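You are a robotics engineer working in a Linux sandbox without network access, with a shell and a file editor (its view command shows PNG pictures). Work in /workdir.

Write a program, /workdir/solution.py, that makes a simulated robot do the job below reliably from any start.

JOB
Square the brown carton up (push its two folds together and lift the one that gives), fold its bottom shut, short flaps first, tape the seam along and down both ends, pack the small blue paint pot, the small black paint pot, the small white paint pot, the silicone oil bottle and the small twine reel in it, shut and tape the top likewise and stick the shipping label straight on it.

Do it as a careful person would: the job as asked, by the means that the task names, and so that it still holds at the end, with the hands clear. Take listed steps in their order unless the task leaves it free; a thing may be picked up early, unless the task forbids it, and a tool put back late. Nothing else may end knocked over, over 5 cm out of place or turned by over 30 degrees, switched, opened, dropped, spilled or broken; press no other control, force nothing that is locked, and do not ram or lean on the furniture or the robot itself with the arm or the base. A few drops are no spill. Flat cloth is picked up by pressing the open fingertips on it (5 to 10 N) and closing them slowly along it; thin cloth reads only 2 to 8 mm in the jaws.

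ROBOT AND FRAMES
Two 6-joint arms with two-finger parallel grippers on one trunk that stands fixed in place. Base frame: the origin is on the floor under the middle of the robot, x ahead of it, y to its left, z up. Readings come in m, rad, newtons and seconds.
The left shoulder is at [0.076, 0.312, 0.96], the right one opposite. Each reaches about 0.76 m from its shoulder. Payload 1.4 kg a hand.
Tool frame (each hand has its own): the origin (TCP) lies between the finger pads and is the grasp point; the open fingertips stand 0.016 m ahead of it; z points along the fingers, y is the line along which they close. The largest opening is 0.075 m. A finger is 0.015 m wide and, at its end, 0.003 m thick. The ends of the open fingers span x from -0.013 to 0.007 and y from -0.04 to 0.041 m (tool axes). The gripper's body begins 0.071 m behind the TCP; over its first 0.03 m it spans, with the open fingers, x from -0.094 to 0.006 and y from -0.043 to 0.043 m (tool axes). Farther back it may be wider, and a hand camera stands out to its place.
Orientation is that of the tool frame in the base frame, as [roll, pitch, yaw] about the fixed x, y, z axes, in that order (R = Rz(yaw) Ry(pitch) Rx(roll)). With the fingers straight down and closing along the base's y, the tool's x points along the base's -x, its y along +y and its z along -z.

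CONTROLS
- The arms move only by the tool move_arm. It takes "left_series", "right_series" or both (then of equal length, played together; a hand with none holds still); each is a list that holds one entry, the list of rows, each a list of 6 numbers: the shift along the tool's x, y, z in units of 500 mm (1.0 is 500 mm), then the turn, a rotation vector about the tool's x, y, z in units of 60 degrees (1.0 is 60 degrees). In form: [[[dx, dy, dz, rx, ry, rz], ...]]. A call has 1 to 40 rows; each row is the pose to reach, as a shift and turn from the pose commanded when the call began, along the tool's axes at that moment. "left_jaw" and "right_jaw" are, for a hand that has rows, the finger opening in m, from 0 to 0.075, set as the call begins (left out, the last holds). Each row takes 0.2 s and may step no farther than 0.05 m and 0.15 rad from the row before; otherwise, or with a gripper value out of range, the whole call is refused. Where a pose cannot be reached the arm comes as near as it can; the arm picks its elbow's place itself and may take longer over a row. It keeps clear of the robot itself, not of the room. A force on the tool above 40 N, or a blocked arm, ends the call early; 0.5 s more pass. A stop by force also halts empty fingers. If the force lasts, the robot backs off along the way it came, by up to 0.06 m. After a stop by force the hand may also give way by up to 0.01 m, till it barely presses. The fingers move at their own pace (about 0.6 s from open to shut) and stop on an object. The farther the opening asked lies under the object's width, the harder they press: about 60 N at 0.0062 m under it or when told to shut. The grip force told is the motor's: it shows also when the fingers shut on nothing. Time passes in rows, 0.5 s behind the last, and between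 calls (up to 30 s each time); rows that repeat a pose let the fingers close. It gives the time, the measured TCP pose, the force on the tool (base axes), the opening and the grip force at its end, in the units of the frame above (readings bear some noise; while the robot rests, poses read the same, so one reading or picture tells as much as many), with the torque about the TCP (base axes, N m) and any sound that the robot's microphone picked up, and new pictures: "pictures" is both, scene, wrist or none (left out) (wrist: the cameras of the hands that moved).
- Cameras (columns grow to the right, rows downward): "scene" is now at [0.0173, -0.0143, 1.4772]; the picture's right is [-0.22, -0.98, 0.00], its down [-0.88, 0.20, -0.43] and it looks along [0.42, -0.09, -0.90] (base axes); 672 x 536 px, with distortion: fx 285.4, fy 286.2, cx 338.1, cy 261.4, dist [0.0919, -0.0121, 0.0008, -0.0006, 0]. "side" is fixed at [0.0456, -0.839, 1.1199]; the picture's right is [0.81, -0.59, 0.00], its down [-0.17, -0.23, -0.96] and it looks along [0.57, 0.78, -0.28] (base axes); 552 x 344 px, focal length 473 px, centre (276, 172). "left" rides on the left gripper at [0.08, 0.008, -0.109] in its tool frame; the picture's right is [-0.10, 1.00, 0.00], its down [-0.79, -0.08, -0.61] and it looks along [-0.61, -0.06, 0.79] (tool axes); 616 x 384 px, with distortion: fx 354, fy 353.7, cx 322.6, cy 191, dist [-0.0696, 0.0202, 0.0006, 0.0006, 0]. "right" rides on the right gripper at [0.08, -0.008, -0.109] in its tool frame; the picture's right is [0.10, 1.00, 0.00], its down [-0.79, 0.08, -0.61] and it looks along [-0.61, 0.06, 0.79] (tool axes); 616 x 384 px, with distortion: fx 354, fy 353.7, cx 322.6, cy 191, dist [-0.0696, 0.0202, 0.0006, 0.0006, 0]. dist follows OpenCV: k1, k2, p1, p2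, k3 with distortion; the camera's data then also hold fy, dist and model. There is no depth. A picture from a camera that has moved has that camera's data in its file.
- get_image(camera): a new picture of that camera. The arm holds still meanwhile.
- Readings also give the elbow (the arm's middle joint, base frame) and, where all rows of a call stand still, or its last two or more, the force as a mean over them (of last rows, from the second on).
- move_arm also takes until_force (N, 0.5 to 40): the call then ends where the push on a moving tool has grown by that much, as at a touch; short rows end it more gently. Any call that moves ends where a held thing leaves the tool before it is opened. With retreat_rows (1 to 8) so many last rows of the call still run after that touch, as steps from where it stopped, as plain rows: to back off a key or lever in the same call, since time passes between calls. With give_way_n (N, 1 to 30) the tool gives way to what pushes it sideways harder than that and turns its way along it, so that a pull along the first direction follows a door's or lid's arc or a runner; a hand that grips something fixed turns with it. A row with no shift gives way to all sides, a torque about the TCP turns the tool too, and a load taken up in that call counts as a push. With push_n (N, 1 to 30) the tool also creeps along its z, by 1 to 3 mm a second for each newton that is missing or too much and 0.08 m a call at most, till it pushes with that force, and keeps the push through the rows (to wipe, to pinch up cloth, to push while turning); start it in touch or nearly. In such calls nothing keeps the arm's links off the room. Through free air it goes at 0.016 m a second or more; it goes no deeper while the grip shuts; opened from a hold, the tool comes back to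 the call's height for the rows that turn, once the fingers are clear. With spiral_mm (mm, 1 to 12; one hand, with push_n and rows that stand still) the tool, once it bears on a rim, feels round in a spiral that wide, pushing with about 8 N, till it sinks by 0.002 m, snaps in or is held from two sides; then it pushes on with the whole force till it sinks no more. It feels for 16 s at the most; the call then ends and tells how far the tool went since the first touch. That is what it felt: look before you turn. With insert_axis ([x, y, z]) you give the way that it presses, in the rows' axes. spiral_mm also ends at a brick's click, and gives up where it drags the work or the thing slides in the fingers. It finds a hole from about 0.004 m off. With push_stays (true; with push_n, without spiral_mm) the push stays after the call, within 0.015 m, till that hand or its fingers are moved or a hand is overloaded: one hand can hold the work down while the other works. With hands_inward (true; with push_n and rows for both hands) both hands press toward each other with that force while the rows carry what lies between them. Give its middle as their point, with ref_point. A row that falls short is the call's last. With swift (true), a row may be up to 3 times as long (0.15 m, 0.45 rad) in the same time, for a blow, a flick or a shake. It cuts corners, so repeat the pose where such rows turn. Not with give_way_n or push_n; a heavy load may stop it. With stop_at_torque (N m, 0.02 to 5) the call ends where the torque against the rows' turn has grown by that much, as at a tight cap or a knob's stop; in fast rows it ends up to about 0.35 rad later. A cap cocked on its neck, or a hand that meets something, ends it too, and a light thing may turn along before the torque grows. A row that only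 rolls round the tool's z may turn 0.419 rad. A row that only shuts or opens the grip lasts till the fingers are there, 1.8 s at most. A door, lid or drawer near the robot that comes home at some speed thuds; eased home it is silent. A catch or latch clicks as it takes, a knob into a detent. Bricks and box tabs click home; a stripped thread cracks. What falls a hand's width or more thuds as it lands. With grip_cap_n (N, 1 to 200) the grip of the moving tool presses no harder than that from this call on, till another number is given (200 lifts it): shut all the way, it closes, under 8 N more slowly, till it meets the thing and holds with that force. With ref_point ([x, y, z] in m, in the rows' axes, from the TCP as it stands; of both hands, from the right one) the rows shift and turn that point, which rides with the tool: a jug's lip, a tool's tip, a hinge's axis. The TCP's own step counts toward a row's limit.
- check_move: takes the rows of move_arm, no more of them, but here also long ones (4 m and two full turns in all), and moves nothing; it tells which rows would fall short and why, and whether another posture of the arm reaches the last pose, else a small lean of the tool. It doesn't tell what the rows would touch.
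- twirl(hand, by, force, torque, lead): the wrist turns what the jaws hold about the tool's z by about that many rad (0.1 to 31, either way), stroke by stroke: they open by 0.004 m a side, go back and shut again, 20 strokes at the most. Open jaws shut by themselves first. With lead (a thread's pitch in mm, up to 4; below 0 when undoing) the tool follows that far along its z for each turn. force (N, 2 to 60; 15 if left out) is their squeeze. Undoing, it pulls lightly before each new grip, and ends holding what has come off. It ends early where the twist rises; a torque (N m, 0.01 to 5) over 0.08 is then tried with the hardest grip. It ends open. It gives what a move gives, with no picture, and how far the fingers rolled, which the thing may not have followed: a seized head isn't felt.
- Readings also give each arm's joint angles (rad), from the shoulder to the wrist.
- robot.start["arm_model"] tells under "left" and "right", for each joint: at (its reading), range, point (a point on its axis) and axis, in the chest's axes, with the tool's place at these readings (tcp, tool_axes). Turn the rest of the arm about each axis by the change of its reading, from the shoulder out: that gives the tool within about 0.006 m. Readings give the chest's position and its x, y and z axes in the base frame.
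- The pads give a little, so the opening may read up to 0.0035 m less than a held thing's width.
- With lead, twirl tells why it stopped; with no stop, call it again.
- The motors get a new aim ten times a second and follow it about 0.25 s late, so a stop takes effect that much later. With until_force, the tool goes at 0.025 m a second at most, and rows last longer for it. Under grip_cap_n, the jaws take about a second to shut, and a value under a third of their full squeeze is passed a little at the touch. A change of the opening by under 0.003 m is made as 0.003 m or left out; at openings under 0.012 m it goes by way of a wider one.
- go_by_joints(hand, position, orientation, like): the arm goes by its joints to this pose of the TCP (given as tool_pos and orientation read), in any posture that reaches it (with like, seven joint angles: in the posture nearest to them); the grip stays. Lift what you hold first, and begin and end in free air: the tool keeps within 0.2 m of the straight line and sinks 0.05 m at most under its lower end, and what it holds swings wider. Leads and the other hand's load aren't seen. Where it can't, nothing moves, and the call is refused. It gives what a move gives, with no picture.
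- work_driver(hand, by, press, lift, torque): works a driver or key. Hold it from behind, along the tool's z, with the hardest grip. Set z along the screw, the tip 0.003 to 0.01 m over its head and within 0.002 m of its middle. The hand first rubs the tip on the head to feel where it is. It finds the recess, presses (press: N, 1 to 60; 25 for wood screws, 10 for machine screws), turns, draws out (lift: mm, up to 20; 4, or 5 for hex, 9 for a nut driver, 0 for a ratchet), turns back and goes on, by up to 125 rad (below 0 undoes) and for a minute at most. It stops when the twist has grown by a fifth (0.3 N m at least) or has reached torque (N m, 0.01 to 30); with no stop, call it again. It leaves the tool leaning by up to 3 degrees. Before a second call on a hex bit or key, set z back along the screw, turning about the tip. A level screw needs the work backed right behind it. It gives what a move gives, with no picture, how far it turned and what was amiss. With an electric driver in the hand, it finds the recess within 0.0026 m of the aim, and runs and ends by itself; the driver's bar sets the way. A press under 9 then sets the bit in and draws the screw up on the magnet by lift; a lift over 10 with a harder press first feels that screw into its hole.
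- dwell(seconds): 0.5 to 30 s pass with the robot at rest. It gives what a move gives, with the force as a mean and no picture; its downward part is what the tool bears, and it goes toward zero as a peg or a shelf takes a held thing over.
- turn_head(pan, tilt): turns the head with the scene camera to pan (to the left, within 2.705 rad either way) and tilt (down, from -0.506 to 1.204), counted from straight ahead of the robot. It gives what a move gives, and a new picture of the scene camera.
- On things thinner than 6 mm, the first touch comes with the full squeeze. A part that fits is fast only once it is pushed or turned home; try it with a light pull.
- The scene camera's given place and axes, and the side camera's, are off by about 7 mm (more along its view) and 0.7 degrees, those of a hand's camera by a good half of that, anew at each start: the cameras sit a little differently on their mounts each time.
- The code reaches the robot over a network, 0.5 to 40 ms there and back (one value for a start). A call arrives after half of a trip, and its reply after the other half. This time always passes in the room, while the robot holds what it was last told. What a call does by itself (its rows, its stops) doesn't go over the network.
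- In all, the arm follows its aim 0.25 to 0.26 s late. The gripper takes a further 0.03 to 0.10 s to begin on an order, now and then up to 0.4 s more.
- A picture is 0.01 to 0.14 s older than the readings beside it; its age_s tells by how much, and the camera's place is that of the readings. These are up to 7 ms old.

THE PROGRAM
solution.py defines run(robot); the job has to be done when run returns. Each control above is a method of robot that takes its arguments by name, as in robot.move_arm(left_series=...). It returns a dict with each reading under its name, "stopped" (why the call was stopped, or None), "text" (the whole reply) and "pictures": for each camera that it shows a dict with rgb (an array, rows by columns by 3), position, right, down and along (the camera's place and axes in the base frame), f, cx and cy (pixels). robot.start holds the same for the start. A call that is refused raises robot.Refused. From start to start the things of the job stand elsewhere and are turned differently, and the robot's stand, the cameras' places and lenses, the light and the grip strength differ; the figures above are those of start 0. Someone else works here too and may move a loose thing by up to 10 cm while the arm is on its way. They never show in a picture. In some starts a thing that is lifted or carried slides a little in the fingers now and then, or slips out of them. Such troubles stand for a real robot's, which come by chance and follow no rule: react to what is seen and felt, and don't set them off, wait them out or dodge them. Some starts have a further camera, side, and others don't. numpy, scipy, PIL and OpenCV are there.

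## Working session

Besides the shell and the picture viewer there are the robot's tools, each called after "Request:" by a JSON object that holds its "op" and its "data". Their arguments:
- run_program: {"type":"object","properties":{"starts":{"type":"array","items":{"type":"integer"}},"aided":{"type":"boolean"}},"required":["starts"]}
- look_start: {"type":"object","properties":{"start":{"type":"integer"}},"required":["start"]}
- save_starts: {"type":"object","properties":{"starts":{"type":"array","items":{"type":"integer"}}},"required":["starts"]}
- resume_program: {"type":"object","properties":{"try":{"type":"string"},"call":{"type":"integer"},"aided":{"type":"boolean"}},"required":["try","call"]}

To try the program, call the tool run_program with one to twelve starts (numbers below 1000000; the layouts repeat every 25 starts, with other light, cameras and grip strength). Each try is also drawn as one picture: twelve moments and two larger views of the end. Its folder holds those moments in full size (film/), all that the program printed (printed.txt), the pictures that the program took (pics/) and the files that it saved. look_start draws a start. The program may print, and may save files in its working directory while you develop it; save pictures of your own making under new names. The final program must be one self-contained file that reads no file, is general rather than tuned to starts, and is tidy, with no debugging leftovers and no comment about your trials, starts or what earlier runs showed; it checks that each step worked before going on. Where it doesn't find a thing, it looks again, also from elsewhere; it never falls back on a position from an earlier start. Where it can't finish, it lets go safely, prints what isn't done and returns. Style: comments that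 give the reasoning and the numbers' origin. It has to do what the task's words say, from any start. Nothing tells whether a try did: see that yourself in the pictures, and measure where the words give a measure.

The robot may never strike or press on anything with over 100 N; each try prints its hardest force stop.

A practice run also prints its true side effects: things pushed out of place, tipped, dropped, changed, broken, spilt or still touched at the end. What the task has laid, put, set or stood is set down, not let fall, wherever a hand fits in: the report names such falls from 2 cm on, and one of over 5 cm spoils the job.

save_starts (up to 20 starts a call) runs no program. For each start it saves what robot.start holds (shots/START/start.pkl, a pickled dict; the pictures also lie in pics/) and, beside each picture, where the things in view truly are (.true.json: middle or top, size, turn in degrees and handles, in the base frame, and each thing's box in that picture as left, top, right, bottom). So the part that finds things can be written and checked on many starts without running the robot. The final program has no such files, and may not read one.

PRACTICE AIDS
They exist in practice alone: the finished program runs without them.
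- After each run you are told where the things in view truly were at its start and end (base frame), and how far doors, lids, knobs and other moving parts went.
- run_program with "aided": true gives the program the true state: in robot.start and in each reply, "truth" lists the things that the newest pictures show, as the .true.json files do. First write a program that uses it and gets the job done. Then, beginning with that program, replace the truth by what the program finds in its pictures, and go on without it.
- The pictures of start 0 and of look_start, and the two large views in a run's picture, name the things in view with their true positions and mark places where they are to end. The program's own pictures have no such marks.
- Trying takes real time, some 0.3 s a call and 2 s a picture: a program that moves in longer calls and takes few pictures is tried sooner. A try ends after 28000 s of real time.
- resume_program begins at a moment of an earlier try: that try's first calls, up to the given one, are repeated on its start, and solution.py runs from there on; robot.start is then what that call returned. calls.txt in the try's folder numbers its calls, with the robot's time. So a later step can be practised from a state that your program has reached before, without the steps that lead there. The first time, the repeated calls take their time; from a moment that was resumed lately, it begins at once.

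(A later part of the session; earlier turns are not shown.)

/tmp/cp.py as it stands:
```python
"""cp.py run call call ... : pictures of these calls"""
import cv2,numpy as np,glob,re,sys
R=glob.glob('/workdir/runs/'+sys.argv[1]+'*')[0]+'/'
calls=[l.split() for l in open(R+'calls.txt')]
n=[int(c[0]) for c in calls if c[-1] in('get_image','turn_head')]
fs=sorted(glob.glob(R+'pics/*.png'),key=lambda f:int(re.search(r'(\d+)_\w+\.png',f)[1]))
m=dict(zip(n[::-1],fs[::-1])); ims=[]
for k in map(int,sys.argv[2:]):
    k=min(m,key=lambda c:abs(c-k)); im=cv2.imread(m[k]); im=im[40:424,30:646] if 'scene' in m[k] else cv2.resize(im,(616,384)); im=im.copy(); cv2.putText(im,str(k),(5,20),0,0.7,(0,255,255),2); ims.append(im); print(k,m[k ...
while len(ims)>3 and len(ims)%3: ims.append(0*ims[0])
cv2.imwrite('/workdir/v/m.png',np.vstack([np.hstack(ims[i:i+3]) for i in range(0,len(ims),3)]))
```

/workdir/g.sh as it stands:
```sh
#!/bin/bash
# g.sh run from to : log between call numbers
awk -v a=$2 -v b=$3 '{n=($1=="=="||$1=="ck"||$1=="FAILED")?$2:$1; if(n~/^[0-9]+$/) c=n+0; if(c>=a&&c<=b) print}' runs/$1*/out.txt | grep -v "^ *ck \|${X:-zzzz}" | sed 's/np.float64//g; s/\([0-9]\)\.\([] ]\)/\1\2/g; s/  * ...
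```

View /workdir/runs/141_start153/film.png

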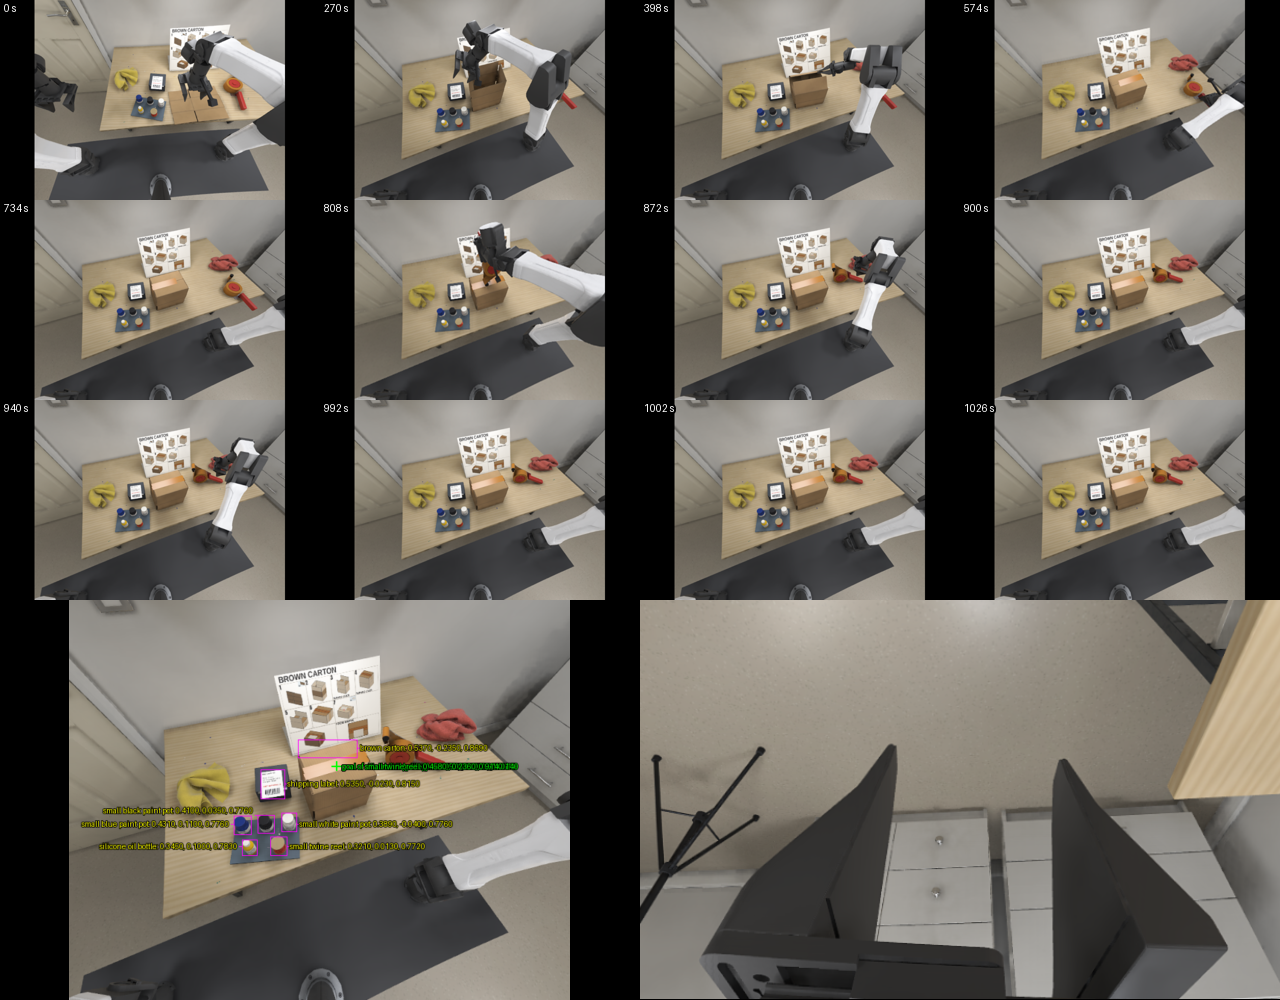

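```bash
cd /workdir && X="lost\|^(\|droop" W=230 ./g.sh 141_start154 30 175; grep -n "white paint\|twine" runs/141_start154/out.txt | head -12 | cut -c1-200
```

```text
 37 see tape gun [0.395 -0.591] 3 1.00 0.85 1.2 e 
 37 see label [0.617 0.056] 5 0.67 0.65 1.1 e [4 -23 0] -1 
 37 see blue paint pot [0.447 0.163] 0 1.00 0.93 1.5 e [2 -19] 0 
 37 see black paint pot [0.465 0.087] 0 1.00 0.86 1.6 e [-3 -21] 0 
 37 see white paint pot [0.49 0.011] 1 1.00 0.85 1.7 e [-2 -22] 0 
 37 see oil bottle [0.383 0.111] 0 0.91 0.64 1.6 e [4 -16] 0 
 37 see twine reel [0.404 0.023] 0 1.00 0.81 1.0 e [-1 -18] 0 
== 37 t82 (139s) make room
 39 see tape gun [0.395 -0.591] 3 1.00 0.85 1.2 e 
 carry 0 0 [-1 0] [0.22 -0.75] 0 [0.3 0.08]
 40 see tape gun [0.395 -0.591] 3 1.00 0.85 1.2 e 
 42 see tape gun [0.388 -0.599] 3 0.77 0.65 0.5 e [-29 -22 0] -3 
 57 see tape gun [0.23 -0.745] 1 1.00 0.80 1.4 e [-26 -9 0] -2 
 rest [0.22 -0.75] 0 flat [0.46 -0.24] -10 ((-80, 42, -90), array([0.315, 0.016])) ((62, 45, 90), array([0.576, 0.016])) home [0.455 -0.225]
== 57 t121 (184s) square the carton up
 58 C [0.453 -0.213] 26 [2] 1.00 0.95 0.5 e [-9 -19] -1 
 59 C [0.453 -0.213] 26 [2] 1.00 0.95 0.5 e [-9 -19] -1 
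 61 C [0.453 -0.213] 25 [2] 0.98 0.71 0.6 e [-9 -19] -2 lw=2
 68 C [0.479 -0.257] -12 [2] 1.00 0.95 0.6 e [-11 -21] -2 
 69 C [0.479 -0.257] -12 [2] 1.00 0.95 0.6 e [-11 -21] -2 
 71 C [0.479 -0.257] -12 [2] 0.99 0.72 0.6 e [-11 -21] -2 lw=2
 78 C [0.464 -0.246] -9 [2] 0.99 0.95 0.6 e [-10 -20] -2 
 leans (-80, 42, -90) -0.01 [0.274 0.018] 75 45 90 [0.142 0.014]
 79 C [0.464 -0.246] -9 [2] 1.00 0.95 0.6 e [-10 -20] -2 
 82 C [0.464 -0.247] -9 [2] 1.00 0.94 0.6 e [-10 -21] -2 lw=2
 85 landed l [1 117 -0] o0 F[-5 4 2] r [1 -278 9] o8 F[-2 2 4]
 86 F4 a0 l [0 108 0] o0 F[-3 6 5] r [2 -272 8] o8 F[0 -10 4]
 87 F12 a0 l [-0 109 -2] o0 F[-0 15 4] r [3 -273 5] o7 F[-2 -18 5]
 88 F12 a12 l [-0 110 -1] o0 F[1 14 3] r [3 -270 29] o7 F[-2 -15 0]
 89 F6 a20 l [-1 109 0] o0 F[3 8 4] r [4 -265 47] o7 F[-1 -10 1]
 90 F2 a40 l [0 111 1] o0 F[-0 4 4] r [5 -236 97] o8 F[0 -8 2]
 94 85 l [0 108 1] o0 F[1 3 4] r [4 -113 159] o8 F[4 -2 7]
 95 top l [0 108 1] o0 F[2 2 6] r [5 -100 159] o8 F[2 -1 8]
 97 free r [4 -100 159] o8 F[1 -1 8]
 98 over r [-13 -17 93] o8 F[-3 -1 2]
 99 back r [-7 -90 138] o8 F[0 0 -1]
 100 off r [-1 -112 229] o8 F[0 -0 -1]
 102 UNSURE carton [0.471 -0.248] -7 [77] 0.09 0.56 8.4 e [-19 -107] -2 
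 102 UNSURE carton [0.456 -0.215] -6 [79] 0.32 0.66 8.0 e [-34 -74] -1 
 103 UNSURE carton [0.457 -0.215] -6 [79] 0.30 0.66 8.1 e [-33 -74] -1 
 105 UNSURE carton [0.461 -0.21] -6 [78] 0.33 0.68 7.8 e [-29 -69] -1 
 107 UNSURE carton [0.444 -0.157] -5 [80] 0.35 0.65 1.8 e [-46 -16] 0 
Could not square the carton up: the carton is not to be seen.
FAILED 107 ['square_up:1889', 'locate_lying:1302', 'track:1283', 'find:1269']
 111 C [0.482 -0.161] -6 [48] 0.98 0.92 0.7 e [-8 -20] -1 
 upright 0.91 1.41
 leans (-70, 36, -90) -0.36 [0.805 -0.013] 62 45 90 [0.719 0.06]
 112 C [0.482 -0.161] -6 [48] 0.97 0.92 0.7 e [-8 -20] -1 
 115 C [0.482 -0.161] -6 [48] 0.98 0.91 0.7 e [-8 -20] -1 lw=48
 118 landed l [3 114 34] o0 F[-14 9 19] r [3 -278 7] o8 F[-2 -1 4]
 119 F6 a20 l [10 88 32] o0 F[-1 5 6] r [-7 -217 61] o8 F[2 -1 -0]
Could not square the carton up: the left fingertips have missed the fold.
FAILED 119 ['square_up:1886', 'push_folds:1855']
 128 C [0.482 -0.161] -6 [48] 0.97 0.92 0.7 e [-8 -20] -1 
 upright 0.92 1.4
 leans (-60, 42, 90) -0.36 [0.12 -0.013] 62 45 90 [0.719 0.06]
 129 C [0.482 -0.161] -6 [48] 0.98 0.92 0.7 e [-8 -20] -1 
 132 C [0.481 -0.162] -6 [48] 0.97 0.90 0.7 e [-9 -21] -1 lw=48
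 135 landed l [22 95 44] o0 F[-2 -0 10] r [0 -277 7] o8 F[-3 1 2]
 136 F6 a20 l [-1 73 29] o0 F[-2 5 8] r [-5 -226 58] o8 F[2 -4 -1]
Could not square the carton up: the left fingertips have missed the fold.
FAILED 136 ['square_up:1886', 'push_folds:1855']
 146 C [0.478 -0.166] -6 [33] 0.97 0.93 0.9 e [-7 -20] -1 
 upright 0.85 1.42
 leans (-60, 42, 90) -0.36 [0.122 -0.013] 62 45 90 [0.72 0.057]
 147 C [0.478 -0.166] -7 [34] 0.98 0.93 0.8 e [-7 -20] -2 
 150 C [0.477 -0.166] -6 [34] 1.00 0.91 0.7 e [-8 -20] -1 lw=34
 153 landed l [12 104 21] o0 F[-2 0 5] r [-2 -276 7] o8 F[-5 0 5]
 154 F6 a20 l [-3 81 18] o0 F[-1 3 3] r [-5 -223 61] o8 F[1 -1 -1]
 155 F2 a40 l [0 84 18] o0 F[-0 1 3] r [0 -209 99] o8 F[0 -2 -1]
 159 85 l [-3 89 13] o0 F[-2 4 4] r [12 -130 156] o8 F[3 -5 1]
 160 top l [-13 95 2] o0 F[-1 2 2] r [0 -132 133] o8 F[1 -3 0]
 162 free r [-14 -121 133] o8 F[-1 -1 0]
 163 over r [-27 -24 89] o8 F[-2 -3 3]
 164 back r [-10 -90 137] o8 F[1 0 -0]
 165 off r [-1 -113 228] o8 F[-0 0 -0]
 167 UNSURE carton [0.469 -0.165] -12 [76] 0.15 0.54 9.8 e [-17 -81] -3 
 167 C [0.48 -0.106] -10 [71] 0.90 0.89 0.8 e [-6 -22] -1 
== 167 t350 (373s) stand it up
 tilt 46 30 [0.111 0.031]
 168 C [0.48 -0.106] -10 [71] 0.88 0.88 0.9 e [-6 -22] -1 
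 170 C [0.482 -0.106] -10 [71] 0.92 0.68 1.1 e [-4 -22] -1 fb=1 lb=1 bt=-1 lw=73
8:   37 see white paint pot [0.49  0.011] 1 1.00 0.85 1.7 e [ -2. -22.] 0 
10:   37 see twine reel [0.404 0.023] 0 1.00 0.81 1.0 e [ -1. -18.] 0 
245:   586 UNSURE white paint pot [0.489 0.01 ] 1 0.05 0.04 9.1 e [ -30. -157.] 96 
246:   586 see white paint pot [0.515 0.143] 0 1.00 0.90 1.7 e [ -4. -24.] 96 
248:   586 UNSURE twine reel [0.405 0.022] 0 0.02 0.04 8.6 e [  2. -51.] 0 
249:   586 see twine reel [0.403 0.055] 0 1.00 0.81 1.0 e [ -0. -18.] 0 
269:   627 see white paint pot [0.515 0.143] 0 1.00 0.92 1.7 e [ -4. -24.] 96 
271:   627 see twine reel [0.403 0.055] 0 1.00 0.82 1.0 e [ -0. -18.] 0 
282:   652 see white paint pot [0.52  0.145] 0 0.97 0.92 1.7 e [  1. -22.] 96 
284:   652 see twine reel [0.403 0.055] 0 1.00 0.80 1.0 e [ -0. -18.] 0 
296:== 693 t1209 (977s) pack the white paint pot
299:   695 see white paint pot [0.52  0.145] 0 0.97 0.92 1.8 e [  1. -22.] 96 
```

```bash
cd /workdir && X="^(\|droop" W=230 ./g.sh 141_start167 575 615; X="^(\|droop" W=200 ./g.sh 141_start160 58 110
```

```text
 579 in r [33 -10 55] o37 F[1 1 1]
== 582 t1012 (785s) pack the oil bottle
 583 C [0.469 -0.219] 2 [92 1 -0 -8 -1] 1.00 0.84 0.7 e 
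 584 see oil bottle [0.515 0.024] 0 0.91 0.58 2.4 e [-9 -5] 0 
 584 see twine reel [0.504 0.113] 0 0.69 0.69 1.4 e [-12 -5] 0 
 585 see oil bottle [0.515 0.024] 0 0.91 0.57 2.3 e [-9 -5] 0 
 588 see oil bottle [0.518 0.031] 0 0.97 0.84 0.6 e [-6 2] 0 
 grasp right [0.19 0.016]
 lost 594 ['right'] 
Could not pack the oil bottle: the fingers missed the oil bottle.
FAILED 596 ['<lambda>:2621', 'pack:2350', 'take_item:2298']
 605 C [0.469 -0.219] 1 [92 1 -0 -8 -1] 1.00 0.83 0.7 e 
 flaps [1 6 -8 0] bb=90 fb=90 lb=90 bt=-5 lw=88
 610 C [0.469 -0.218] 2 [92 1 1 -8 -1] 1.00 0.83 0.7 e 
 611 UNSURE oil bottle [0.518 0.031] 0 0.00 -0.02 10.0 e [49 -20] 90 
 611 UNSURE oil bottle [0.427 0.045] 0 0.47 0.55 2.3 e [-42 -6] 90 
 612 UNSURE oil bottle [0.426 0.045] 0 0.50 0.54 2.3 e [-43 -6] 90 
 614 see oil bottle [0.429 0.044] 0 0.58 0.58 2.3 e [-40 -7] 90 
 614 see twine reel [0.505 0.113] 0 0.69 0.69 1.4 e [-11 -5] 0 
 58 C [0.438 -0.093] -4 [2] 1.00 0.95 0.6 e 
 59 C [0.438 -0.093] -4 [2] 1.00 0.95 0.6 e 
 61 C [0.438 -0.093] -4 [2] 1.00 0.73 0.6 e lw=2
 68 C [0.501 -0.17] 0 [2] 1.00 0.94 0.6 e 
 leans (-80, 42, -90) -0.01 [0.783 0.018] 62 45 90 [0.355 0.063]
 69 C [0.501 -0.17] 0 [2] 1.00 0.94 0.6 e 
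 72 C [0.501 -0.17] 0 [2] 1.00 0.93 0.6 e lw=2
 75 landed l [0 116 -1] o0 F[-1 1 1] r [-0 -278 7] o9 F[-0 -1 2]
 STOP 76 ['left', 'right'] stopped in row 4 (right hand): the force on the tool passed its limit at 40 N (the reading
Could not square the carton up: a move ended early: stopped in row 4 (right hand): the force on the tool passed its limit at 40 N (the readings are from after the stop); the commanded pose is now the 
FAILED 76 ['square_up:1886', 'push_folds:1851', 'play:521']
 83 C [0.501 -0.171] 0 [2] 1.00 0.95 0.6 e 
 upright 0.71 1.45
 84 C [0.5 -0.171] 0 [2] 1.00 0.95 0.6 e 
 leans (-80, 42, -90) -0.01 [0.778 0.018] 62 45 90 [0.351 0.063]
 85 C [0.5 -0.171] 0 [2] 1.00 0.95 0.6 e 
 88 C [0.501 -0.172] 0 [2] 1.00 0.94 0.6 e lw=2
 91 landed l [-2 116 -2] o0 F[-1 0 0] r [1 -276 7] o9 F[3 -4 4]
 STOP 92 ['left', 'right'] stopped in row 4 (right hand): the force on the tool passed its limit at 40 N (the reading
Could not square the carton up: a move ended early: stopped in row 4 (right hand): the force on the tool passed its limit at 40 N (the readings are from after the stop); the commanded pose is now the 
FAILED 92 ['square_up:1886', 'push_folds:1851', 'play:521']
 99 C [0.5 -0.171] 0 [2] 1.00 0.95 0.7 e 
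 upright 0.72 1.45
 100 C [0.5 -0.171] 0 [2] 1.00 0.95 0.6 e 
 leans (-80, 42, -90) -0.01 [0.778 0.018] 62 45 90 [0.355 0.063]
 101 C [0.501 -0.171] 0 [2] 1.00 0.95 0.6 e 
 104 C [0.501 -0.171] 0 [2] 1.00 0.94 0.6 e lw=2
 107 landed l [-1 117 -2] o0 F[-1 3 2] r [4 -279 7] o9 F[-0 -2 4]
 108 F4 a0 l [-2 105 -2] o0 F[-2 6 4] r [1 -268 7] o9 F[2 -9 4]
 109 F12 a0 l [-2 106 -4] o0 F[-1 14 3] r [4 -269 5] o8 F[-2 -13 1]
 110 F12 a12 l [-2 106 -4] o0 F[-0 13 3] r [6 -265 35] o8 F[-0 -15 1]
```

```bash
cd /workdir && for f in $(grep -l "Could not pack" runs/1[0-4]*/out.txt); do echo "# $f"; grep -A1 "Could not pack" $f | cut -c1-150 | head -4; done 2>/dev/null | head -90; echo; grep -l "pack the twine" runs/1[0-4]*/out.txt | wc -l; grep -h " over r" runs/141*/out.txt runs/138*/out.txt | cut -c1-80 | tr -s ' ' | head -30
```

```text
# runs/105_start26/out.txt
Could not pack the oil bottle: the fingers missed the oil bottle.
FAILED 585 ['<lambda>:2276', 'pack:2050', 'take_item:1998']
--
Could not pack the oil bottle: the fingers missed the oil bottle.
# runs/120_start44/out.txt
Could not pack the blue paint pot: the oil bottle is not to be seen.
FAILED 567 ['<lambda>:2387', 'pack:2147', 'locate_item:1276', 'track:1238', 'find:1227']
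--
Could not pack the blue paint pot: the oil bottle is not to be seen.
# runs/136_start106/out.txt
Could not pack the blue paint pot: a move ended early: stopped in row 7 (left hand): the held thing left the tool; the commanded pose is now the measu
FAILED 535 ['<lambda>:2543', 'pack:2272', 'relay:2259', 'set_down:2240', 'travel:461', 'play:515']
--
Could not pack the blue paint pot: a move ended early: stopped in row 4 (left hand): the held thing left the tool; the commanded pose is now the measu
# runs/136_start113/out.txt
Could not pack the black paint pot: the fingers missed the black paint pot.
FAILED 560 ['<lambda>:2543', 'pack:2273', 'take_item:2221']
--
Could not pack the black paint pot: the fingers missed the black paint pot.
# runs/136_start116/out.txt
Could not pack the white paint pot: a move ended early: row 1 (row 1: the arm would meet the robot's body; short by 0.016 m and 0.07 rad.
FAILED 644 ['<lambda>:2543', 'pack:2267', 'place_carton:2691', 'place_carton:2465', 'wring:2407', 'approach:1265', 'hover:2403', 'travel:461', 'play:5
--
Could not pack the white paint pot: a move ended early: row 1 (row 1: the arm would meet the robot's body; short by 0.012 m and 0.087 rad.
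# runs/141_start154/out.txt
Could not pack the blue paint pot: a move ended early: stopped in row 4 (right hand): the held thing left the tool; the commanded pose is now the meas
FAILED 616 ['<lambda>:2621', 'pack:2365', 'approach:1289', '<lambda>:2366', 'travel:467', 'play:521']
--
Could not pack the white paint pot: the fingers missed the white paint pot.
# runs/141_start167/out.txt
Could not pack the oil bottle: the fingers missed the oil bottle.
FAILED 596 ['<lambda>:2621', 'pack:2350', 'take_item:2298']
--
Could not pack the oil bottle: the fingers missed the oil bottle.
# runs/141_start168/out.txt
Could not pack the blue paint pot: a move ended early: stopped in row 5 (left hand): the held thing left the tool; the commanded pose is now the measu
FAILED 548 ['<lambda>:2621', 'pack:2349', 'relay:2335', 'take_item:2303', 'go:445', 'play:521']
--
Could not pack the blue paint pot: a move ended early: stopped in row 4 (right hand): the held thing left the tool; the commanded pose is now the meas

44
 114 over r [ -6. -10. 117.] o8 F[-3. -4. 12.]
 98 over r [-14. -18. 113.] o8 F[-3. -6. 13.]
 98 over r [-13. -17. 93.] o8 F[-3. -1. 2.]
 163 over r [-27. -24. 89.] o8 F[-2. -3. 3.]
 98 over r [ -4. -14. 117.] o8 F[-2. -5. 15.]
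 120 over r [ -6. -11. 114.] o9 F[-3. -4. 9.]
 98 over r [ -8. -13. 113.] o7 F[-4. -3. 12.]
 98 over r [ -5. -15. 120.] o8 F[-2. -6. 14.]
 98 over r [ -9. -17. 117.] o8 F[-2. -6. 15.]
 88 over r [ -8. -15. 115.] o8 F[-2. -4. 12.]
 98 over r [-14. -13. 116.] o9 F[-5. -4. 12.]
 98 over r [-10. -11. 115.] o8 F[-4. -4. 13.]
 118 over r [ 7. -25. 121.] o9 F[-3. -6. 14.]
 119 over r [-12. -12. 116.] o8 F[-4. -5. 14.]
 108 over r [-24. 1. 95.] o9 F[-0. 0. 0.]
 162 over r [-22. -0. 93.] o7 F[-1. -1. 1.]
 196 over r [-23. -0. 90.] o7 F[-0. -0. 0.]
 240 over r [-22. -3. 95.] o8 F[ 0. -1. 1.]
 295 over r [-21. -0. 93.] o9 F[ 1. -1. 1.]
 339 over r [-26. 2. 91.] o7 F[2. 1. 0.]
 108 over r [ -8. -17. 117.] o9 F[-4. -4. 13.]
 118 over r [ -9. -16. 116.] o7 F[-3. -4. 13.]
 98 over r [ -5. -1. 112.] o8 F[-1. -3. 11.]
 118 over r [ -5. -14. 108.] o9 F[-3. -3. 8.]
 88 over r [-12. -16. 113.] o7 F[-3. -4. 12.]
 98 over r [-15. -12. 111.] o7 F[-3. -4. 12.]
 162 over r [ -7. -6. 113.] o9 F[-3. -3. 12.]
 88 over r [ -8. -14. 117.] o8 F[-1. -4. 12.]
 108 over r [ -8. -9. 118.] o7 F[-5. -3. 12.]
 118 over r [ -6. -15. 109.] o8 F[-2. -3. 8.]
```

```bash
cd /workdir && python /tmp/cp.py 141_start167 585 588 611; X="^(\|droop" W=200 ./g.sh 141_start154 693 735;  X="^(\|droop\|C \[" W=200 ./g.sh 141_start168 470 560 | head -50
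```

```text
585 /workdir/runs/141_start167/pics/617_scene.png
588 /workdir/runs/141_start167/pics/620_right.png
611 /workdir/runs/141_start167/pics/643_scene.png
== 693 t1209 (977s) pack the white paint pot
 694 C [0.455 -0.235] 5 [92 1 2 -6 -2] 0.98 0.88 0.6 e 
 695 see white paint pot [0.52 0.145] 0 0.97 0.92 1.8 e [1 -22] 96 
 695 see oil bottle [0.382 0.112] 0 0.94 0.65 1.5 e [4 -17] 0 
 695 see twine reel [0.402 0.055] 0 1.00 0.79 1.0 e [-1 -18] 0 
 relay [0.486 0.03 0.746] 112 [15] [(-0.02), (0.0)]
 697 see white paint pot [0.52 0.144] 0 0.95 0.93 1.7 e [1 -23] 96 
 699 UNSURE white paint pot [0.518 0.156] 0 0.27 0.62 5.0 e [-1 -11] 96 
 700 see white paint pot [0.51 0.14] 0 1.00 0.75 3.9 e [-9 -27] 96 
 grasp left [0.65 0.031]
Could not pack the white paint pot: the fingers missed the white paint pot.
FAILED 706 ['<lambda>:2621', 'pack:2349', 'relay:2335', 'take_item:2298']
 711 C [0.455 -0.235] 5 [92 1 2 -5 -2] 0.99 0.88 0.6 e 
 flaps [1 6 -5 -2] bb=90 fb=90 lb=90 bt=-4 lw=88
 716 C [0.455 -0.235] 5 [92 1 3 -6 -2] 0.99 0.88 0.6 e 
 717 see white paint pot [0.519 0.145] 0 1.00 0.91 1.7 e [-0 -22] 96 
 717 see oil bottle [0.382 0.112] 0 0.94 0.65 1.6 e [4 -17] 0 
 717 see twine reel [0.402 0.055] 0 1.00 0.79 1.1 e [-1 -18] 0 
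 relay [0.486 0.03 0.746] 113 [15] [(-0.02), (0.0)]
 719 see white paint pot [0.519 0.145] 0 0.97 0.91 1.7 e [0 -22] 96 
 721 UNSURE white paint pot [0.522 0.157] 0 0.21 0.54 4.0 e [3 -10] 96 
 722 UNSURE white paint pot [0.507 0.141] 0 1.00 0.72 4.5 e [-12 -26] 96 
 724 see white paint pot [0.519 0.145] 0 0.97 0.92 1.7 e [0 -22] 96 
 grasp left [0.623 0.02]
Could not pack the white paint pot: the fingers missed the white paint pot.
FAILED 731 ['<lambda>:2621', 'pack:2349', 'relay:2335', 'take_item:2298']
 486 C [0.456 -0.223] -3 [89 90 90 88 90] 0.97 0.84 0.6 e 
 end 171 [-0.024 -0.107 0.12] [0.024 -0.107 0.172] [0 -0.107 0.148]
 covered 0.98
== 490 t800 (677s) turn the carton over
 491 C [0.456 -0.223] -3 [89 90 90 85 90] 0.97 0.84 0.6 e 
 flip (-65, 10, -60) (40, 10, 0) [0.126 0.025] [0.191 0.018]
 492 C [0.456 -0.223] -3 [89 90 90 83 90] 0.98 0.84 0.6 e 
 495 C [0.456 -0.223] -3 [89 90 90 83 90] 0.99 0.83 0.6 e [-1 -6] lb=98 rb=97 lw=88
 499 flip l [-47 112 104] o0 F[0 11 -1] r [-47 -111 102] o0 F[1 -10 2]
 500 flip l [-48 111 110] o0 F[0 9 -2] r [-44 -113 121] o0 F[-1 -10 -1]
 501 flip l [-49 111 139] o0 F[1 9 -1] r [-49 -113 140] o0 F[-0 -10 -1]
 502 flip l [-59 113 148] o0 F[2 8 -2] r [-64 -111 144] o0 F[-0 -8 -1]
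 503 flip l [-37 107 162] o0 F[-1 11 1] r [-22 -115 164] o0 F[-0 -9 -1]
 504 flip l [20 109 168] o0 F[-1 10 -1] r [15 -114 165] o0 F[-2 -9 0]
 505 flip l [59 109 160] o0 F[-1 11 1] r [55 -113 157] o0 F[-1 -8 1]
 506 flip l [74 107 138] o0 F[-2 11 1] r [72 -115 133] o0 F[-1 -8 -0]
 507 flip l [80 109 125] o0 F[-1 10 -0] r [81 -113 132] o0 F[-2 -9 1]
 511 C [0.51 -0.227] -2 [92 90 90 90 90] 0.82 0.84 0.7 e 
 end 199 [-0.084 -0.107 0.048] [0.096 -0.107 0.164] [0.068 -0.107 0.076]
 tilt 62 0 [0.148 0.047]
 515 C [0.556 -0.231] -2 [91] 0.99 0.89 0.7 e [-2 -4] -1 
 517 C [0.557 -0.231] -2 [91] 1.00 0.61 0.7 e [-1 -4] -1 bb=90 ft=1 lw=88
 523 tip r [111 -6 199] o3 F[-1 -0 -0]
 524 tip r [-59 -2 215] o3 F[2 -0 1]
 525 tip r [-15 -3 220] o3 F[-1 -1 0]
 527 up r [166 -1 148] o20 F[-3 -1 2]
 531 C [0.474 -0.226] 4 [93 2 -0 -7 -1] 1.00 0.93 0.6 e 
 532 C [0.476 -0.226] 6 [91 89 90 90 90] 0.76 0.88 0.8 e 
 end 175 [-0.028 -0.107 0] [0.02 -0.107 0.056] [-0.004 -0.107 0.028]
== 535 t893 (733s) pack the blue paint pot
 536 C [0.474 -0.226] 4 [93 2 -0 -7 -1] 1.00 0.93 0.6 e 
 537 see blue paint pot [0.512 0.165] 1 1.00 0.94 1.5 e [-0 -8] 0 
 537 see black paint pot [0.509 0.087] 0 1.00 0.84 1.6 e [-3 -8] 0 
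 537 see white paint pot [0.512 0.01] 1 1.00 0.79 1.6 e [-0 -7] 0 
 537 see oil bottle [0.436 0.135] 0 0.89 0.67 1.5 e [4 -5] 0 
 537 see twine reel [0.432 0.044] 0 1.00 0.84 0.9 e [-0 -6] 0 
 relay [0.372 0.075 0.74] 69 [15] [(-0.02), (0.0)]
 539 see blue paint pot [0.512 0.165] 0 1.00 0.94 1.5 e [-0 -8] 0 
 541 see blue paint pot [0.513 0.168] 0 0.97 0.96 0.7 e [1 -5] 0 
 grasp left [0.652 0.014]
 547 grip l [5 -1 42] o36 F[-1 1 1]
 lost 548 ['left'] 
Could not pack the blue paint pot: a move ended early: stopped in row 5 (left hand): the held thing left the tool; the commanded pose is now the measured one.
FAILED 548 ['<lambda>:2621', 'pack:2349', 'relay:2335', 'take_item:2303', 'go:445', 'play:521']
 553 C [0.474 -0.226] 4 [93 3 -0 -7 -1] 1.00 0.93 0.6 e 
 flaps [3 12 -7 -1] bb=90 fb=90 lb=95 bt=-4 lw=88
 558 C [0.474 -0.226] 4 [93 4 11 -7 -1] 1.00 0.93 0.6 e 
 559 see blue paint pot [0.507 0.165] 0 1.00 0.93 1.4 e [-1 -9] 0 
 559 see black paint pot [0.509 0.087] 0 1.00 0.83 1.6 e [-3 -8] 0 
 559 see white paint pot [0.512 0.01] 0 0.97 0.80 1.6 e [-0 -7] 0 
```

View /workdir/v/m.png

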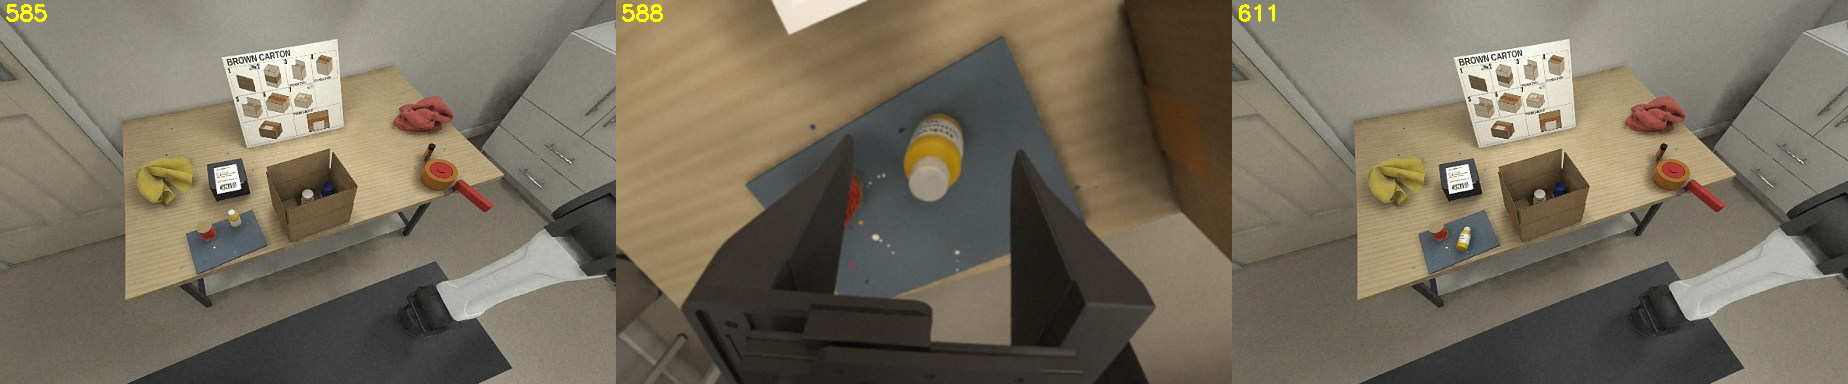

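```bash
cd /workdir && cat src/p2_picture.py | sed -n 1,240p; cat t0.py edit.py build.py
```

```text
from p1_arm import *  #dev

# ---------------------------------------------------------------------------------------------
# Pictures
#
# A thing is modelled as a list of parts, each the corners of a convex solid and a colour; later
# parts cover earlier ones, and a part whose colour is None may look anyhow.
# It is found by sliding its drawing over the picture, and measured by
# fitting the drawing's outlines to the colour edges.
# ---------------------------------------------------------------------------------------------

# Colours are told by (log red/green, log green/blue, log brightness), less the bench's values in
# the same camera. That takes out the camera's colour cast and the light; shade only changes the last.
CARD_TINT = np.array([0.09, 0.115])


def ramp(value, none, full):
    return ((value - none) / (full - none)).clip(0, 1).astype(np.float32)


def card_share(rg, gb, light):
    brown = (rg * CARD_TINT[0] + gb * CARD_TINT[1]) / (CARD_TINT @ CARD_TINT)
    aside = (rg * CARD_TINT[1] - gb * CARD_TINT[0]) / (CARD_TINT @ CARD_TINT)
    return ramp(brown, 0.19, 0.81) * ramp(np.abs(aside) / (0.25 + 0.2 * np.abs(brown)), 2, 1)


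def band(value, low, high, soft):
    return ramp(value, low - soft, low) * ramp(value, high + soft, high)


# Typical tones: red (0.9, 0), tape (0.3, 0.55), yellow (0.1, 1.1), blue (-0.4, -0.9) or under glare
# (-0.15, -0.45), white and black (-0.1, -0.2), the mat (-0.22, -0.3). Each ramp lies halfway to the
# colours next to it.
COLOURS = {
    'card': card_share,
    'bench': lambda rg, gb, light: band(rg, -0.025, 0.05, 0.03) * band(gb, -0.04, 0.07, 0.04),
    'buff': lambda rg, gb, light: band(rg, -0.03, 0.15, 0.15) * band(gb, 0.03, 0.2, 0.2),
    'red': lambda rg, gb, light: ramp(rg, 0.3, 0.65) * ramp(gb, 0.45, 0.2),
    'tape': lambda rg, gb, light: band(rg, 0.18, 0.45, 0.12) * ramp(gb, 0.17, 0.4),
    'yellow': lambda rg, gb, light: ramp(rg, 0.45, 0.3) * ramp(gb, 0.2, 0.7),
    'blue': lambda rg, gb, light: np.maximum(ramp(gb, -0.4, -0.68), ramp(gb - rg, -0.18, -0.28) * ramp(gb, -0.3, -0.4)),
    'mat': lambda rg, gb, light: band(rg, -0.36, -0.17, 0.07) * band(gb, -0.45, -0.2, 0.12) * ramp(light, -0.1, -0.4),
    'white': lambda rg, gb, light: (band(rg, -0.14, -0.03, 0.07) * ramp(gb, -0.05, -0.13)
                                    * ramp(light, -0.55, 0.0)),
    'black': lambda rg, gb, light: (band(rg, -0.17, 0.0, 0.08) * band(gb, -0.35, -0.08, 0.15)
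                                    * ramp(light, -0.6, -1.1)),
}


class Picture:
    """A picture without distortion, with its camera's pose and what is hidden in it."""

    def __init__(self, shot):
        self.focal = np.array([shot['f'], shot.get('fy', shot['f'])])
        self.centre = np.array([shot['cx'], shot['cy']])
        self.told = self.pose = frame(shot['position'], axes(shot['along'], shot['right']))
        rgb = np.asarray(shot['rgb'], np.uint8)
        self.shape = rows, columns = rgb.shape[:2]
        lens = np.r_[np.c_[np.diag(self.focal), self.centre], [UP]]
        u, v = cv2.initUndistortRectifyMap(lens, np.array(shot.get('dist', [0] * 5), float), None, lens,
                                           (columns, rows), cv2.CV_32FC1)
        rgb = cv2.remap(rgb, u, v, cv2.INTER_CUBIC, borderMode=cv2.BORDER_REPLICATE)
        self.rgb = rgb  #dev
        self.hidden = (u < 2) | (v < 2) | (u > columns - 3) | (v > rows - 3)
        self.hidden[[0, -1]] = self.hidden[:, [0, -1]] = True
        logs = np.log(cv2.GaussianBlur(rgb.astype(np.float32), (0, 0), 0.6) + 4)
        self.tones = np.dstack([logs[..., :2] - logs[..., 1:], logs.mean(2)])
        self.bench, self.layers = ZERO, {}

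    def layer(self, colour):
        """For each pixel how much of it has this colour, from 0 to 1."""
        if colour not in self.layers:
            self.layers[colour] = COLOURS[colour](*np.moveaxis(self.tones - self.bench, 2, 0))
        return self.layers[colour]

    def project(self, points, pose=None):
        seen = app(inv(self.pose if pose is None else pose), points)
        return self.centre + self.focal * seen[..., :2] / seen[..., 2:].clip(0.01)

    def scale(self, parts):
        """Pixels to the metre at the parts."""
        middle = np.concatenate([points for points, _ in parts]).mean(0)
        return self.focal[0] / np.linalg.norm(middle - self.pose[:3, 3])

    @staticmethod
    def at(image, pixels):
        """The image's values at these (column, row) places, interpolated."""
        return map_coordinates(image, [pixels[..., 1], pixels[..., 0]], float, order=1, mode='nearest')

    def draw(self, solids):
        """For each pixel the number of the last solid that covers it, counted from 1."""
        canvas = np.zeros(self.shape, np.uint8)
        for number, points in enumerate(solids, 1):
            hull = cv2.convexHull((self.project(points).clip(-4000, 4000) * 16).astype(np.int32))
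            cv2.fillConvexPoly(canvas, hull, number, shift=4)
        return canvas

    def masks(self, parts):
        """For each colour the pixels in which the parts show it, and the pixels that tell nothing."""
        canvas = self.draw([points for points, _ in parts])
        colours = ['background'] + [colour for _, colour in parts]
        masks = {colour: np.array([c == colour for c in colours])[canvas] for colour in colours[1:]}
        return masks, masks.pop(None, np.zeros(self.shape, bool))

    def hide(self, solids):
        self.hidden |= self.draw(solids) > 0

    def tones_at(self, points):
        """The tones at those of the points that are in view and well lit."""
        pixels = self.project(points)
        pixels = pixels[self.at(self.hidden, pixels) == 0].round().astype(int)
        tones = self.tones[pixels[:, 1], pixels[:, 0]]
        return tones[tones[:, 2] > 4.3]

    def best_shift(self, parts, shifts):
        """Of these shifts of the parts, the one that covers most of their colours, and its score.

        A rim round the parts counts against them where their colours go on beyond the outline.
        """
        masks, unknown = self.masks(parts)
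        masks = {colour: mask.astype(np.uint8) for colour, mask in masks.items() if mask.any()}
        if not masks:
            return shifts[0], 0.0
        rims = {colour: (cv2.dilate(mask, np.ones((11, 11))) - mask) * ~unknown for colour, mask in masks.items()}
        x, y, width, height = cv2.boundingRect(sum(masks.values()) + sum(rims.values()))
        middle = np.concatenate([points for points, _ in parts]).mean(0)
        places = self.project(middle + shifts) - self.project(middle) + [x + width // 2, y + height // 2]
        scores = np.zeros(len(shifts))
        for colour, mask in masks.items():
            kernel = (mask / mask.sum() - 0.7 * rims[colour] / (rims[colour].sum() + 1))[y:y + height, x:x + width]
            seen = np.where(self.hidden, np.float32(0.25), self.layer(colour))
            scores += self.at(cv2.filter2D(seen, -1, kernel, borderType=cv2.BORDER_CONSTANT), places)
        return shifts[scores.argmax()], scores.max() / len(masks)

    def edges(self, parts, reach):
        """Pairs points on the parts' outlines with the colour edges within reach (m) of them.

        Returns the points as weights on the parts' corners, the outline's normals, the edges'
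        pixels, and how many points were in view.
        """
        corners = np.concatenate([points for points, _ in parts])
        pixels, (masks, unknown) = self.project(corners), self.masks(parts)
        hidden = self.hidden | unknown
        reach = int(np.clip(reach * self.scale(parts), 3, 50))
        width = max(2, reach // 4)
        offsets = np.arange(-reach - width, reach + width + 1)
        found, in_view, first = [(np.zeros((0, len(corners))), np.zeros((0, 2)), np.zeros((0, 2)))], 0, 0
        drawn = {colour: cv2.GaussianBlur(mask.astype(np.float32), (0, 0), 1) for colour, mask in masks.items()}
        for points, colour in parts:
            hull = cv2.convexHull(pixels[first:first + len(points)].astype(np.float32), returnPoints=False)
            begin, end = first + hull[:, 0], first + np.roll(hull[:, 0], -1)
            first += len(points)
            if colour is None:
                continue
            # One point to about 6 mm of outline.
            counts = np.ceil(np.linalg.norm(corners[end] - corners[begin], axis=1) / 0.006).astype(int)
            along = np.concatenate([(np.arange(n) + 0.5) / n for n in counts])[:, None]
            begin, end = np.repeat(begin, counts), np.repeat(end, counts)
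            weights = np.eye(len(corners))[begin] * (1 - along) + np.eye(len(corners))[end] * along
            spots, normals = self.project(weights @ corners), (pixels[end] - pixels[begin])[:, ::-1] * [1, -1]
            normals /= np.linalg.norm(normals, axis=1, keepdims=True) + 1e-9
            inside, on, outside = (self.at(drawn[colour], spots + k * normals) for k in (-2, 0, 2))
            free = (inside - outside > 0.6) & (on < 0.85) & (self.at(hidden, spots + 3 * normals) == 0)
            free &= self.at(hidden, spots - 2 * normals) == 0
            if not free.any():
                continue
            weights, spots, normals = weights[free], spots[free], normals[free]
            in_view += len(spots)
            lines = spots[:, None] + normals[:, None] * offsets[:, None]
            step = np.array([[1.0] * width + [0.0] + [-1.0] * width]) / width
            drop = cv2.filter2D(self.at(self.layer(colour), lines), -1, step)
            drop *= cv2.filter2D(self.at(self.hidden, lines), -1, np.ones_like(step)) < 0.5
            # Of two edges the nearer one is preferred; a parabola gives the place between pixels.
            drop = (drop * (1 - 0.3 * (offsets / reach) ** 2))[:, width:-width]
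            peak = drop.argmax(1).clip(1, 2 * reach - 1)
            before, top, after = (drop[np.arange(len(peak)), peak + k] for k in (-1, 0, 1))
            good = (top > 0.4) & (np.minimum(before, after) > 0) & (np.maximum(before, after) <= top)
            shift = peak - reach + 0.5 * (before - after) / np.minimum(before - 2 * top + after, -1e-6)
            found.append((weights[good], normals[good], (spots + normals * shift[:, None])[good]))
        return [np.concatenate(column) for column in zip(*found)] + [in_view]


def fit(pictures, model, spread, reaches, cameras=None):
    """Fits model(x), a list of parts, to the pictures, with x held near 0 by its spread.

    With cameras(x) the pictures' poses are fitted too. Returns x, its standard deviations, and
    the share of the visible outline that has an edge within 2 pixels or 2 mm.
    """
    spread = np.asarray(spread, float)
    x = np.zeros(len(spread))

    def poses(x):
        return cameras(x) if cameras else [picture.pose for picture in pictures]

    def errors(x):
        corners = np.concatenate([points for points, _ in model(x)])
        return np.concatenate([((picture.project(weights @ corners, pose) - pixels) * normals).sum(1)
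                               for picture, pose, (weights, normals, pixels, _)
                               in zip(pictures, poses(x), edges)])

    for reach in reaches:
        edges = [picture.edges(model(x), reach) for picture in pictures]
        # Errors beyond a fifth of the reach count less and less.
        tolerance = np.concatenate([np.full(len(found[0]), np.clip(reach * picture.scale(model(x)) / 5, 0.8, 10))
                                    for picture, found in zip(pictures, edges)])
        for _ in range(3):
            error = errors(x)
            slopes = np.array([(errors(x + d) - error) * 1e3 for d in np.diag(spread * 1e-3)]).T
            weighted = slopes.T * 0.25 / tolerance ** 2 / (1 + (error / tolerance) ** 2) ** 2
            doubt = np.linalg.inv(weighted @ slopes + np.eye(len(x)))
            x = x - spread * (doubt @ (weighted @ error + x / spread))
        for picture, pose in zip(pictures, poses(x)):
            picture.pose = pose
    near = max(2, 0.002 * min(picture.scale(model(x)) for picture in pictures))
    in_view = sum(found[3] for found in edges)
    return x, spread * np.sqrt(np.diag(doubt)), (np.abs(errors(x)) < near).sum() / max(in_view, 8)


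def bench_tones(pictures, on_card=None):
    """The bench's tones in one camera's pictures.

    They lie a known step from the carton's, which are read at the points on_card. Without such
    points they are the commonest tones that have that brown beside them.
    """
    places = np.mgrid[0.38:0.7:0.006, -0.7:0.4:0.006].reshape(2, -1).T
    tones = np.concatenate([picture.tones_at(np.c_[places, np.full(len(places), TABLE)]) for picture in pictures])
    if on_card is None:
        bins = np.arange(-0.15, 0.6, 0.005)
        count = cv2.GaussianBlur(np.histogram2d(tones[:, 0], tones[:, 1], [bins, bins])[0], (0, 0), 2.5)
        i, j = (CARD_TINT / 0.005).round().astype(int)
        both = count[:-i, :-j] + np.minimum(count[i:, j:], 2 * count[:-i, :-j])
        tint = bins[list(np.unravel_index(both.argmax(), both.shape))] + 0.0025
    else:
        tint = np.median(np.concatenate([picture.tones_at(on_card) for picture in pictures]), axis=0)[:2] - CARD_TINT
    near = np.linalg.norm(tones[:, :2] - tint, axis=1) < 0.04
    return np.median(tones[near], axis=0) if near.any() else ZERO
import sys,pickle,numpy as np,glob
S={'__name__':'sol'}; exec(compile(open('/workdir/solution.py').read(),'solution.py','exec'),S); globals().update({k:v for k,v in S.items() if k[0]!='_'}); unpack_=S['unpack_']
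class Fake:
    class Refused(Exception): pass
    start=pickle.load(open('/workdir/shots/0/start.pkl','rb'))
def load(f):
    j=Job(Fake); c=pickle.load(open(glob.glob('/workdir/runs/'+f)[0],'rb'))
    for o,s in zip(parts_(j),c['state']): o.__dict__.update(unpack_(s))
    D.job=j; return j
"""helpers for editing the sources"""
import re,glob
def files(): return sorted(glob.glob('/workdir/src/*.py'))
def sub(old,new,count=1):
    hits=[f for f in files() if old in open(f).read()]
    assert len(hits)==1,(len(hits),old[:70])
    s=open(hits[0]).read(); assert count==0 or s.count(old)==count,(s.count(old),old[:70]); open(hits[0],'w').write(s.replace(old,new))
def put(name,text,cls=None,after=None):
    """replace def name (or insert after def `after`); empty text deletes"""
    hits=[]; text=text.lstrip("\n")
    for f in files():
        if f.endswith('dev.py'): continue
        s=open(f).read(); a=s.find(f'class {cls}') if cls else 0
        if a<0: continue
        ind='    ' if (text.startswith(' ') or cls or not text) else ''
        m=re.compile(rf'^(?:{ind}@\w+\n)?{ind}def {after or name}\(',re.M).search(s,a)
        if m:
            e=re.compile(rf'\n\n+(?= {{0,{len(ind)}}}[^ \n])|\n*\Z').search(s,m.end()); hits.append((f,s,m.start(),e))
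    assert len(hits)==1,(name,len(hits))
    f,s,a,e=hits[0]; text=text.strip('\n'); gap='\n\n' if text.startswith(' ') else '\n\n\n'
    if after: s=s[:e.start()]+gap+text+s[e.start():]
    elif text: s=s[:a]+text+s[e.start():]
    else: s=s[:a]+s[e.end():]
    open(f,'w').write(s)
"""build.py final | build.py [VERBOSE=1] [STOP='name'] [RETRY=1] [KEEP=1]"""
import sys,glob,re
text='\n'.join(re.sub(r'^from p\d\w+ import \*  #dev\n','',open(f).read()) for f in sorted(glob.glob('/workdir/src/p[0-9]*.py')))
if sys.argv[1:]==['final']: text=''.join(l for l in text.splitlines(True) if not l.rstrip().endswith('#dev'))
else: text+='\nVERBOSE=0; STOP=None; RETRY=0; KEEP=0; CANTS=0; BASE=None\n'+'\n'.join(sys.argv[1:])+'\n'+open('/workdir/src/dev.py').read()
open('/workdir/solution.py','w').write(text); compile(text,'solution.py','exec'); print(len(text.splitlines()),'lines')
```

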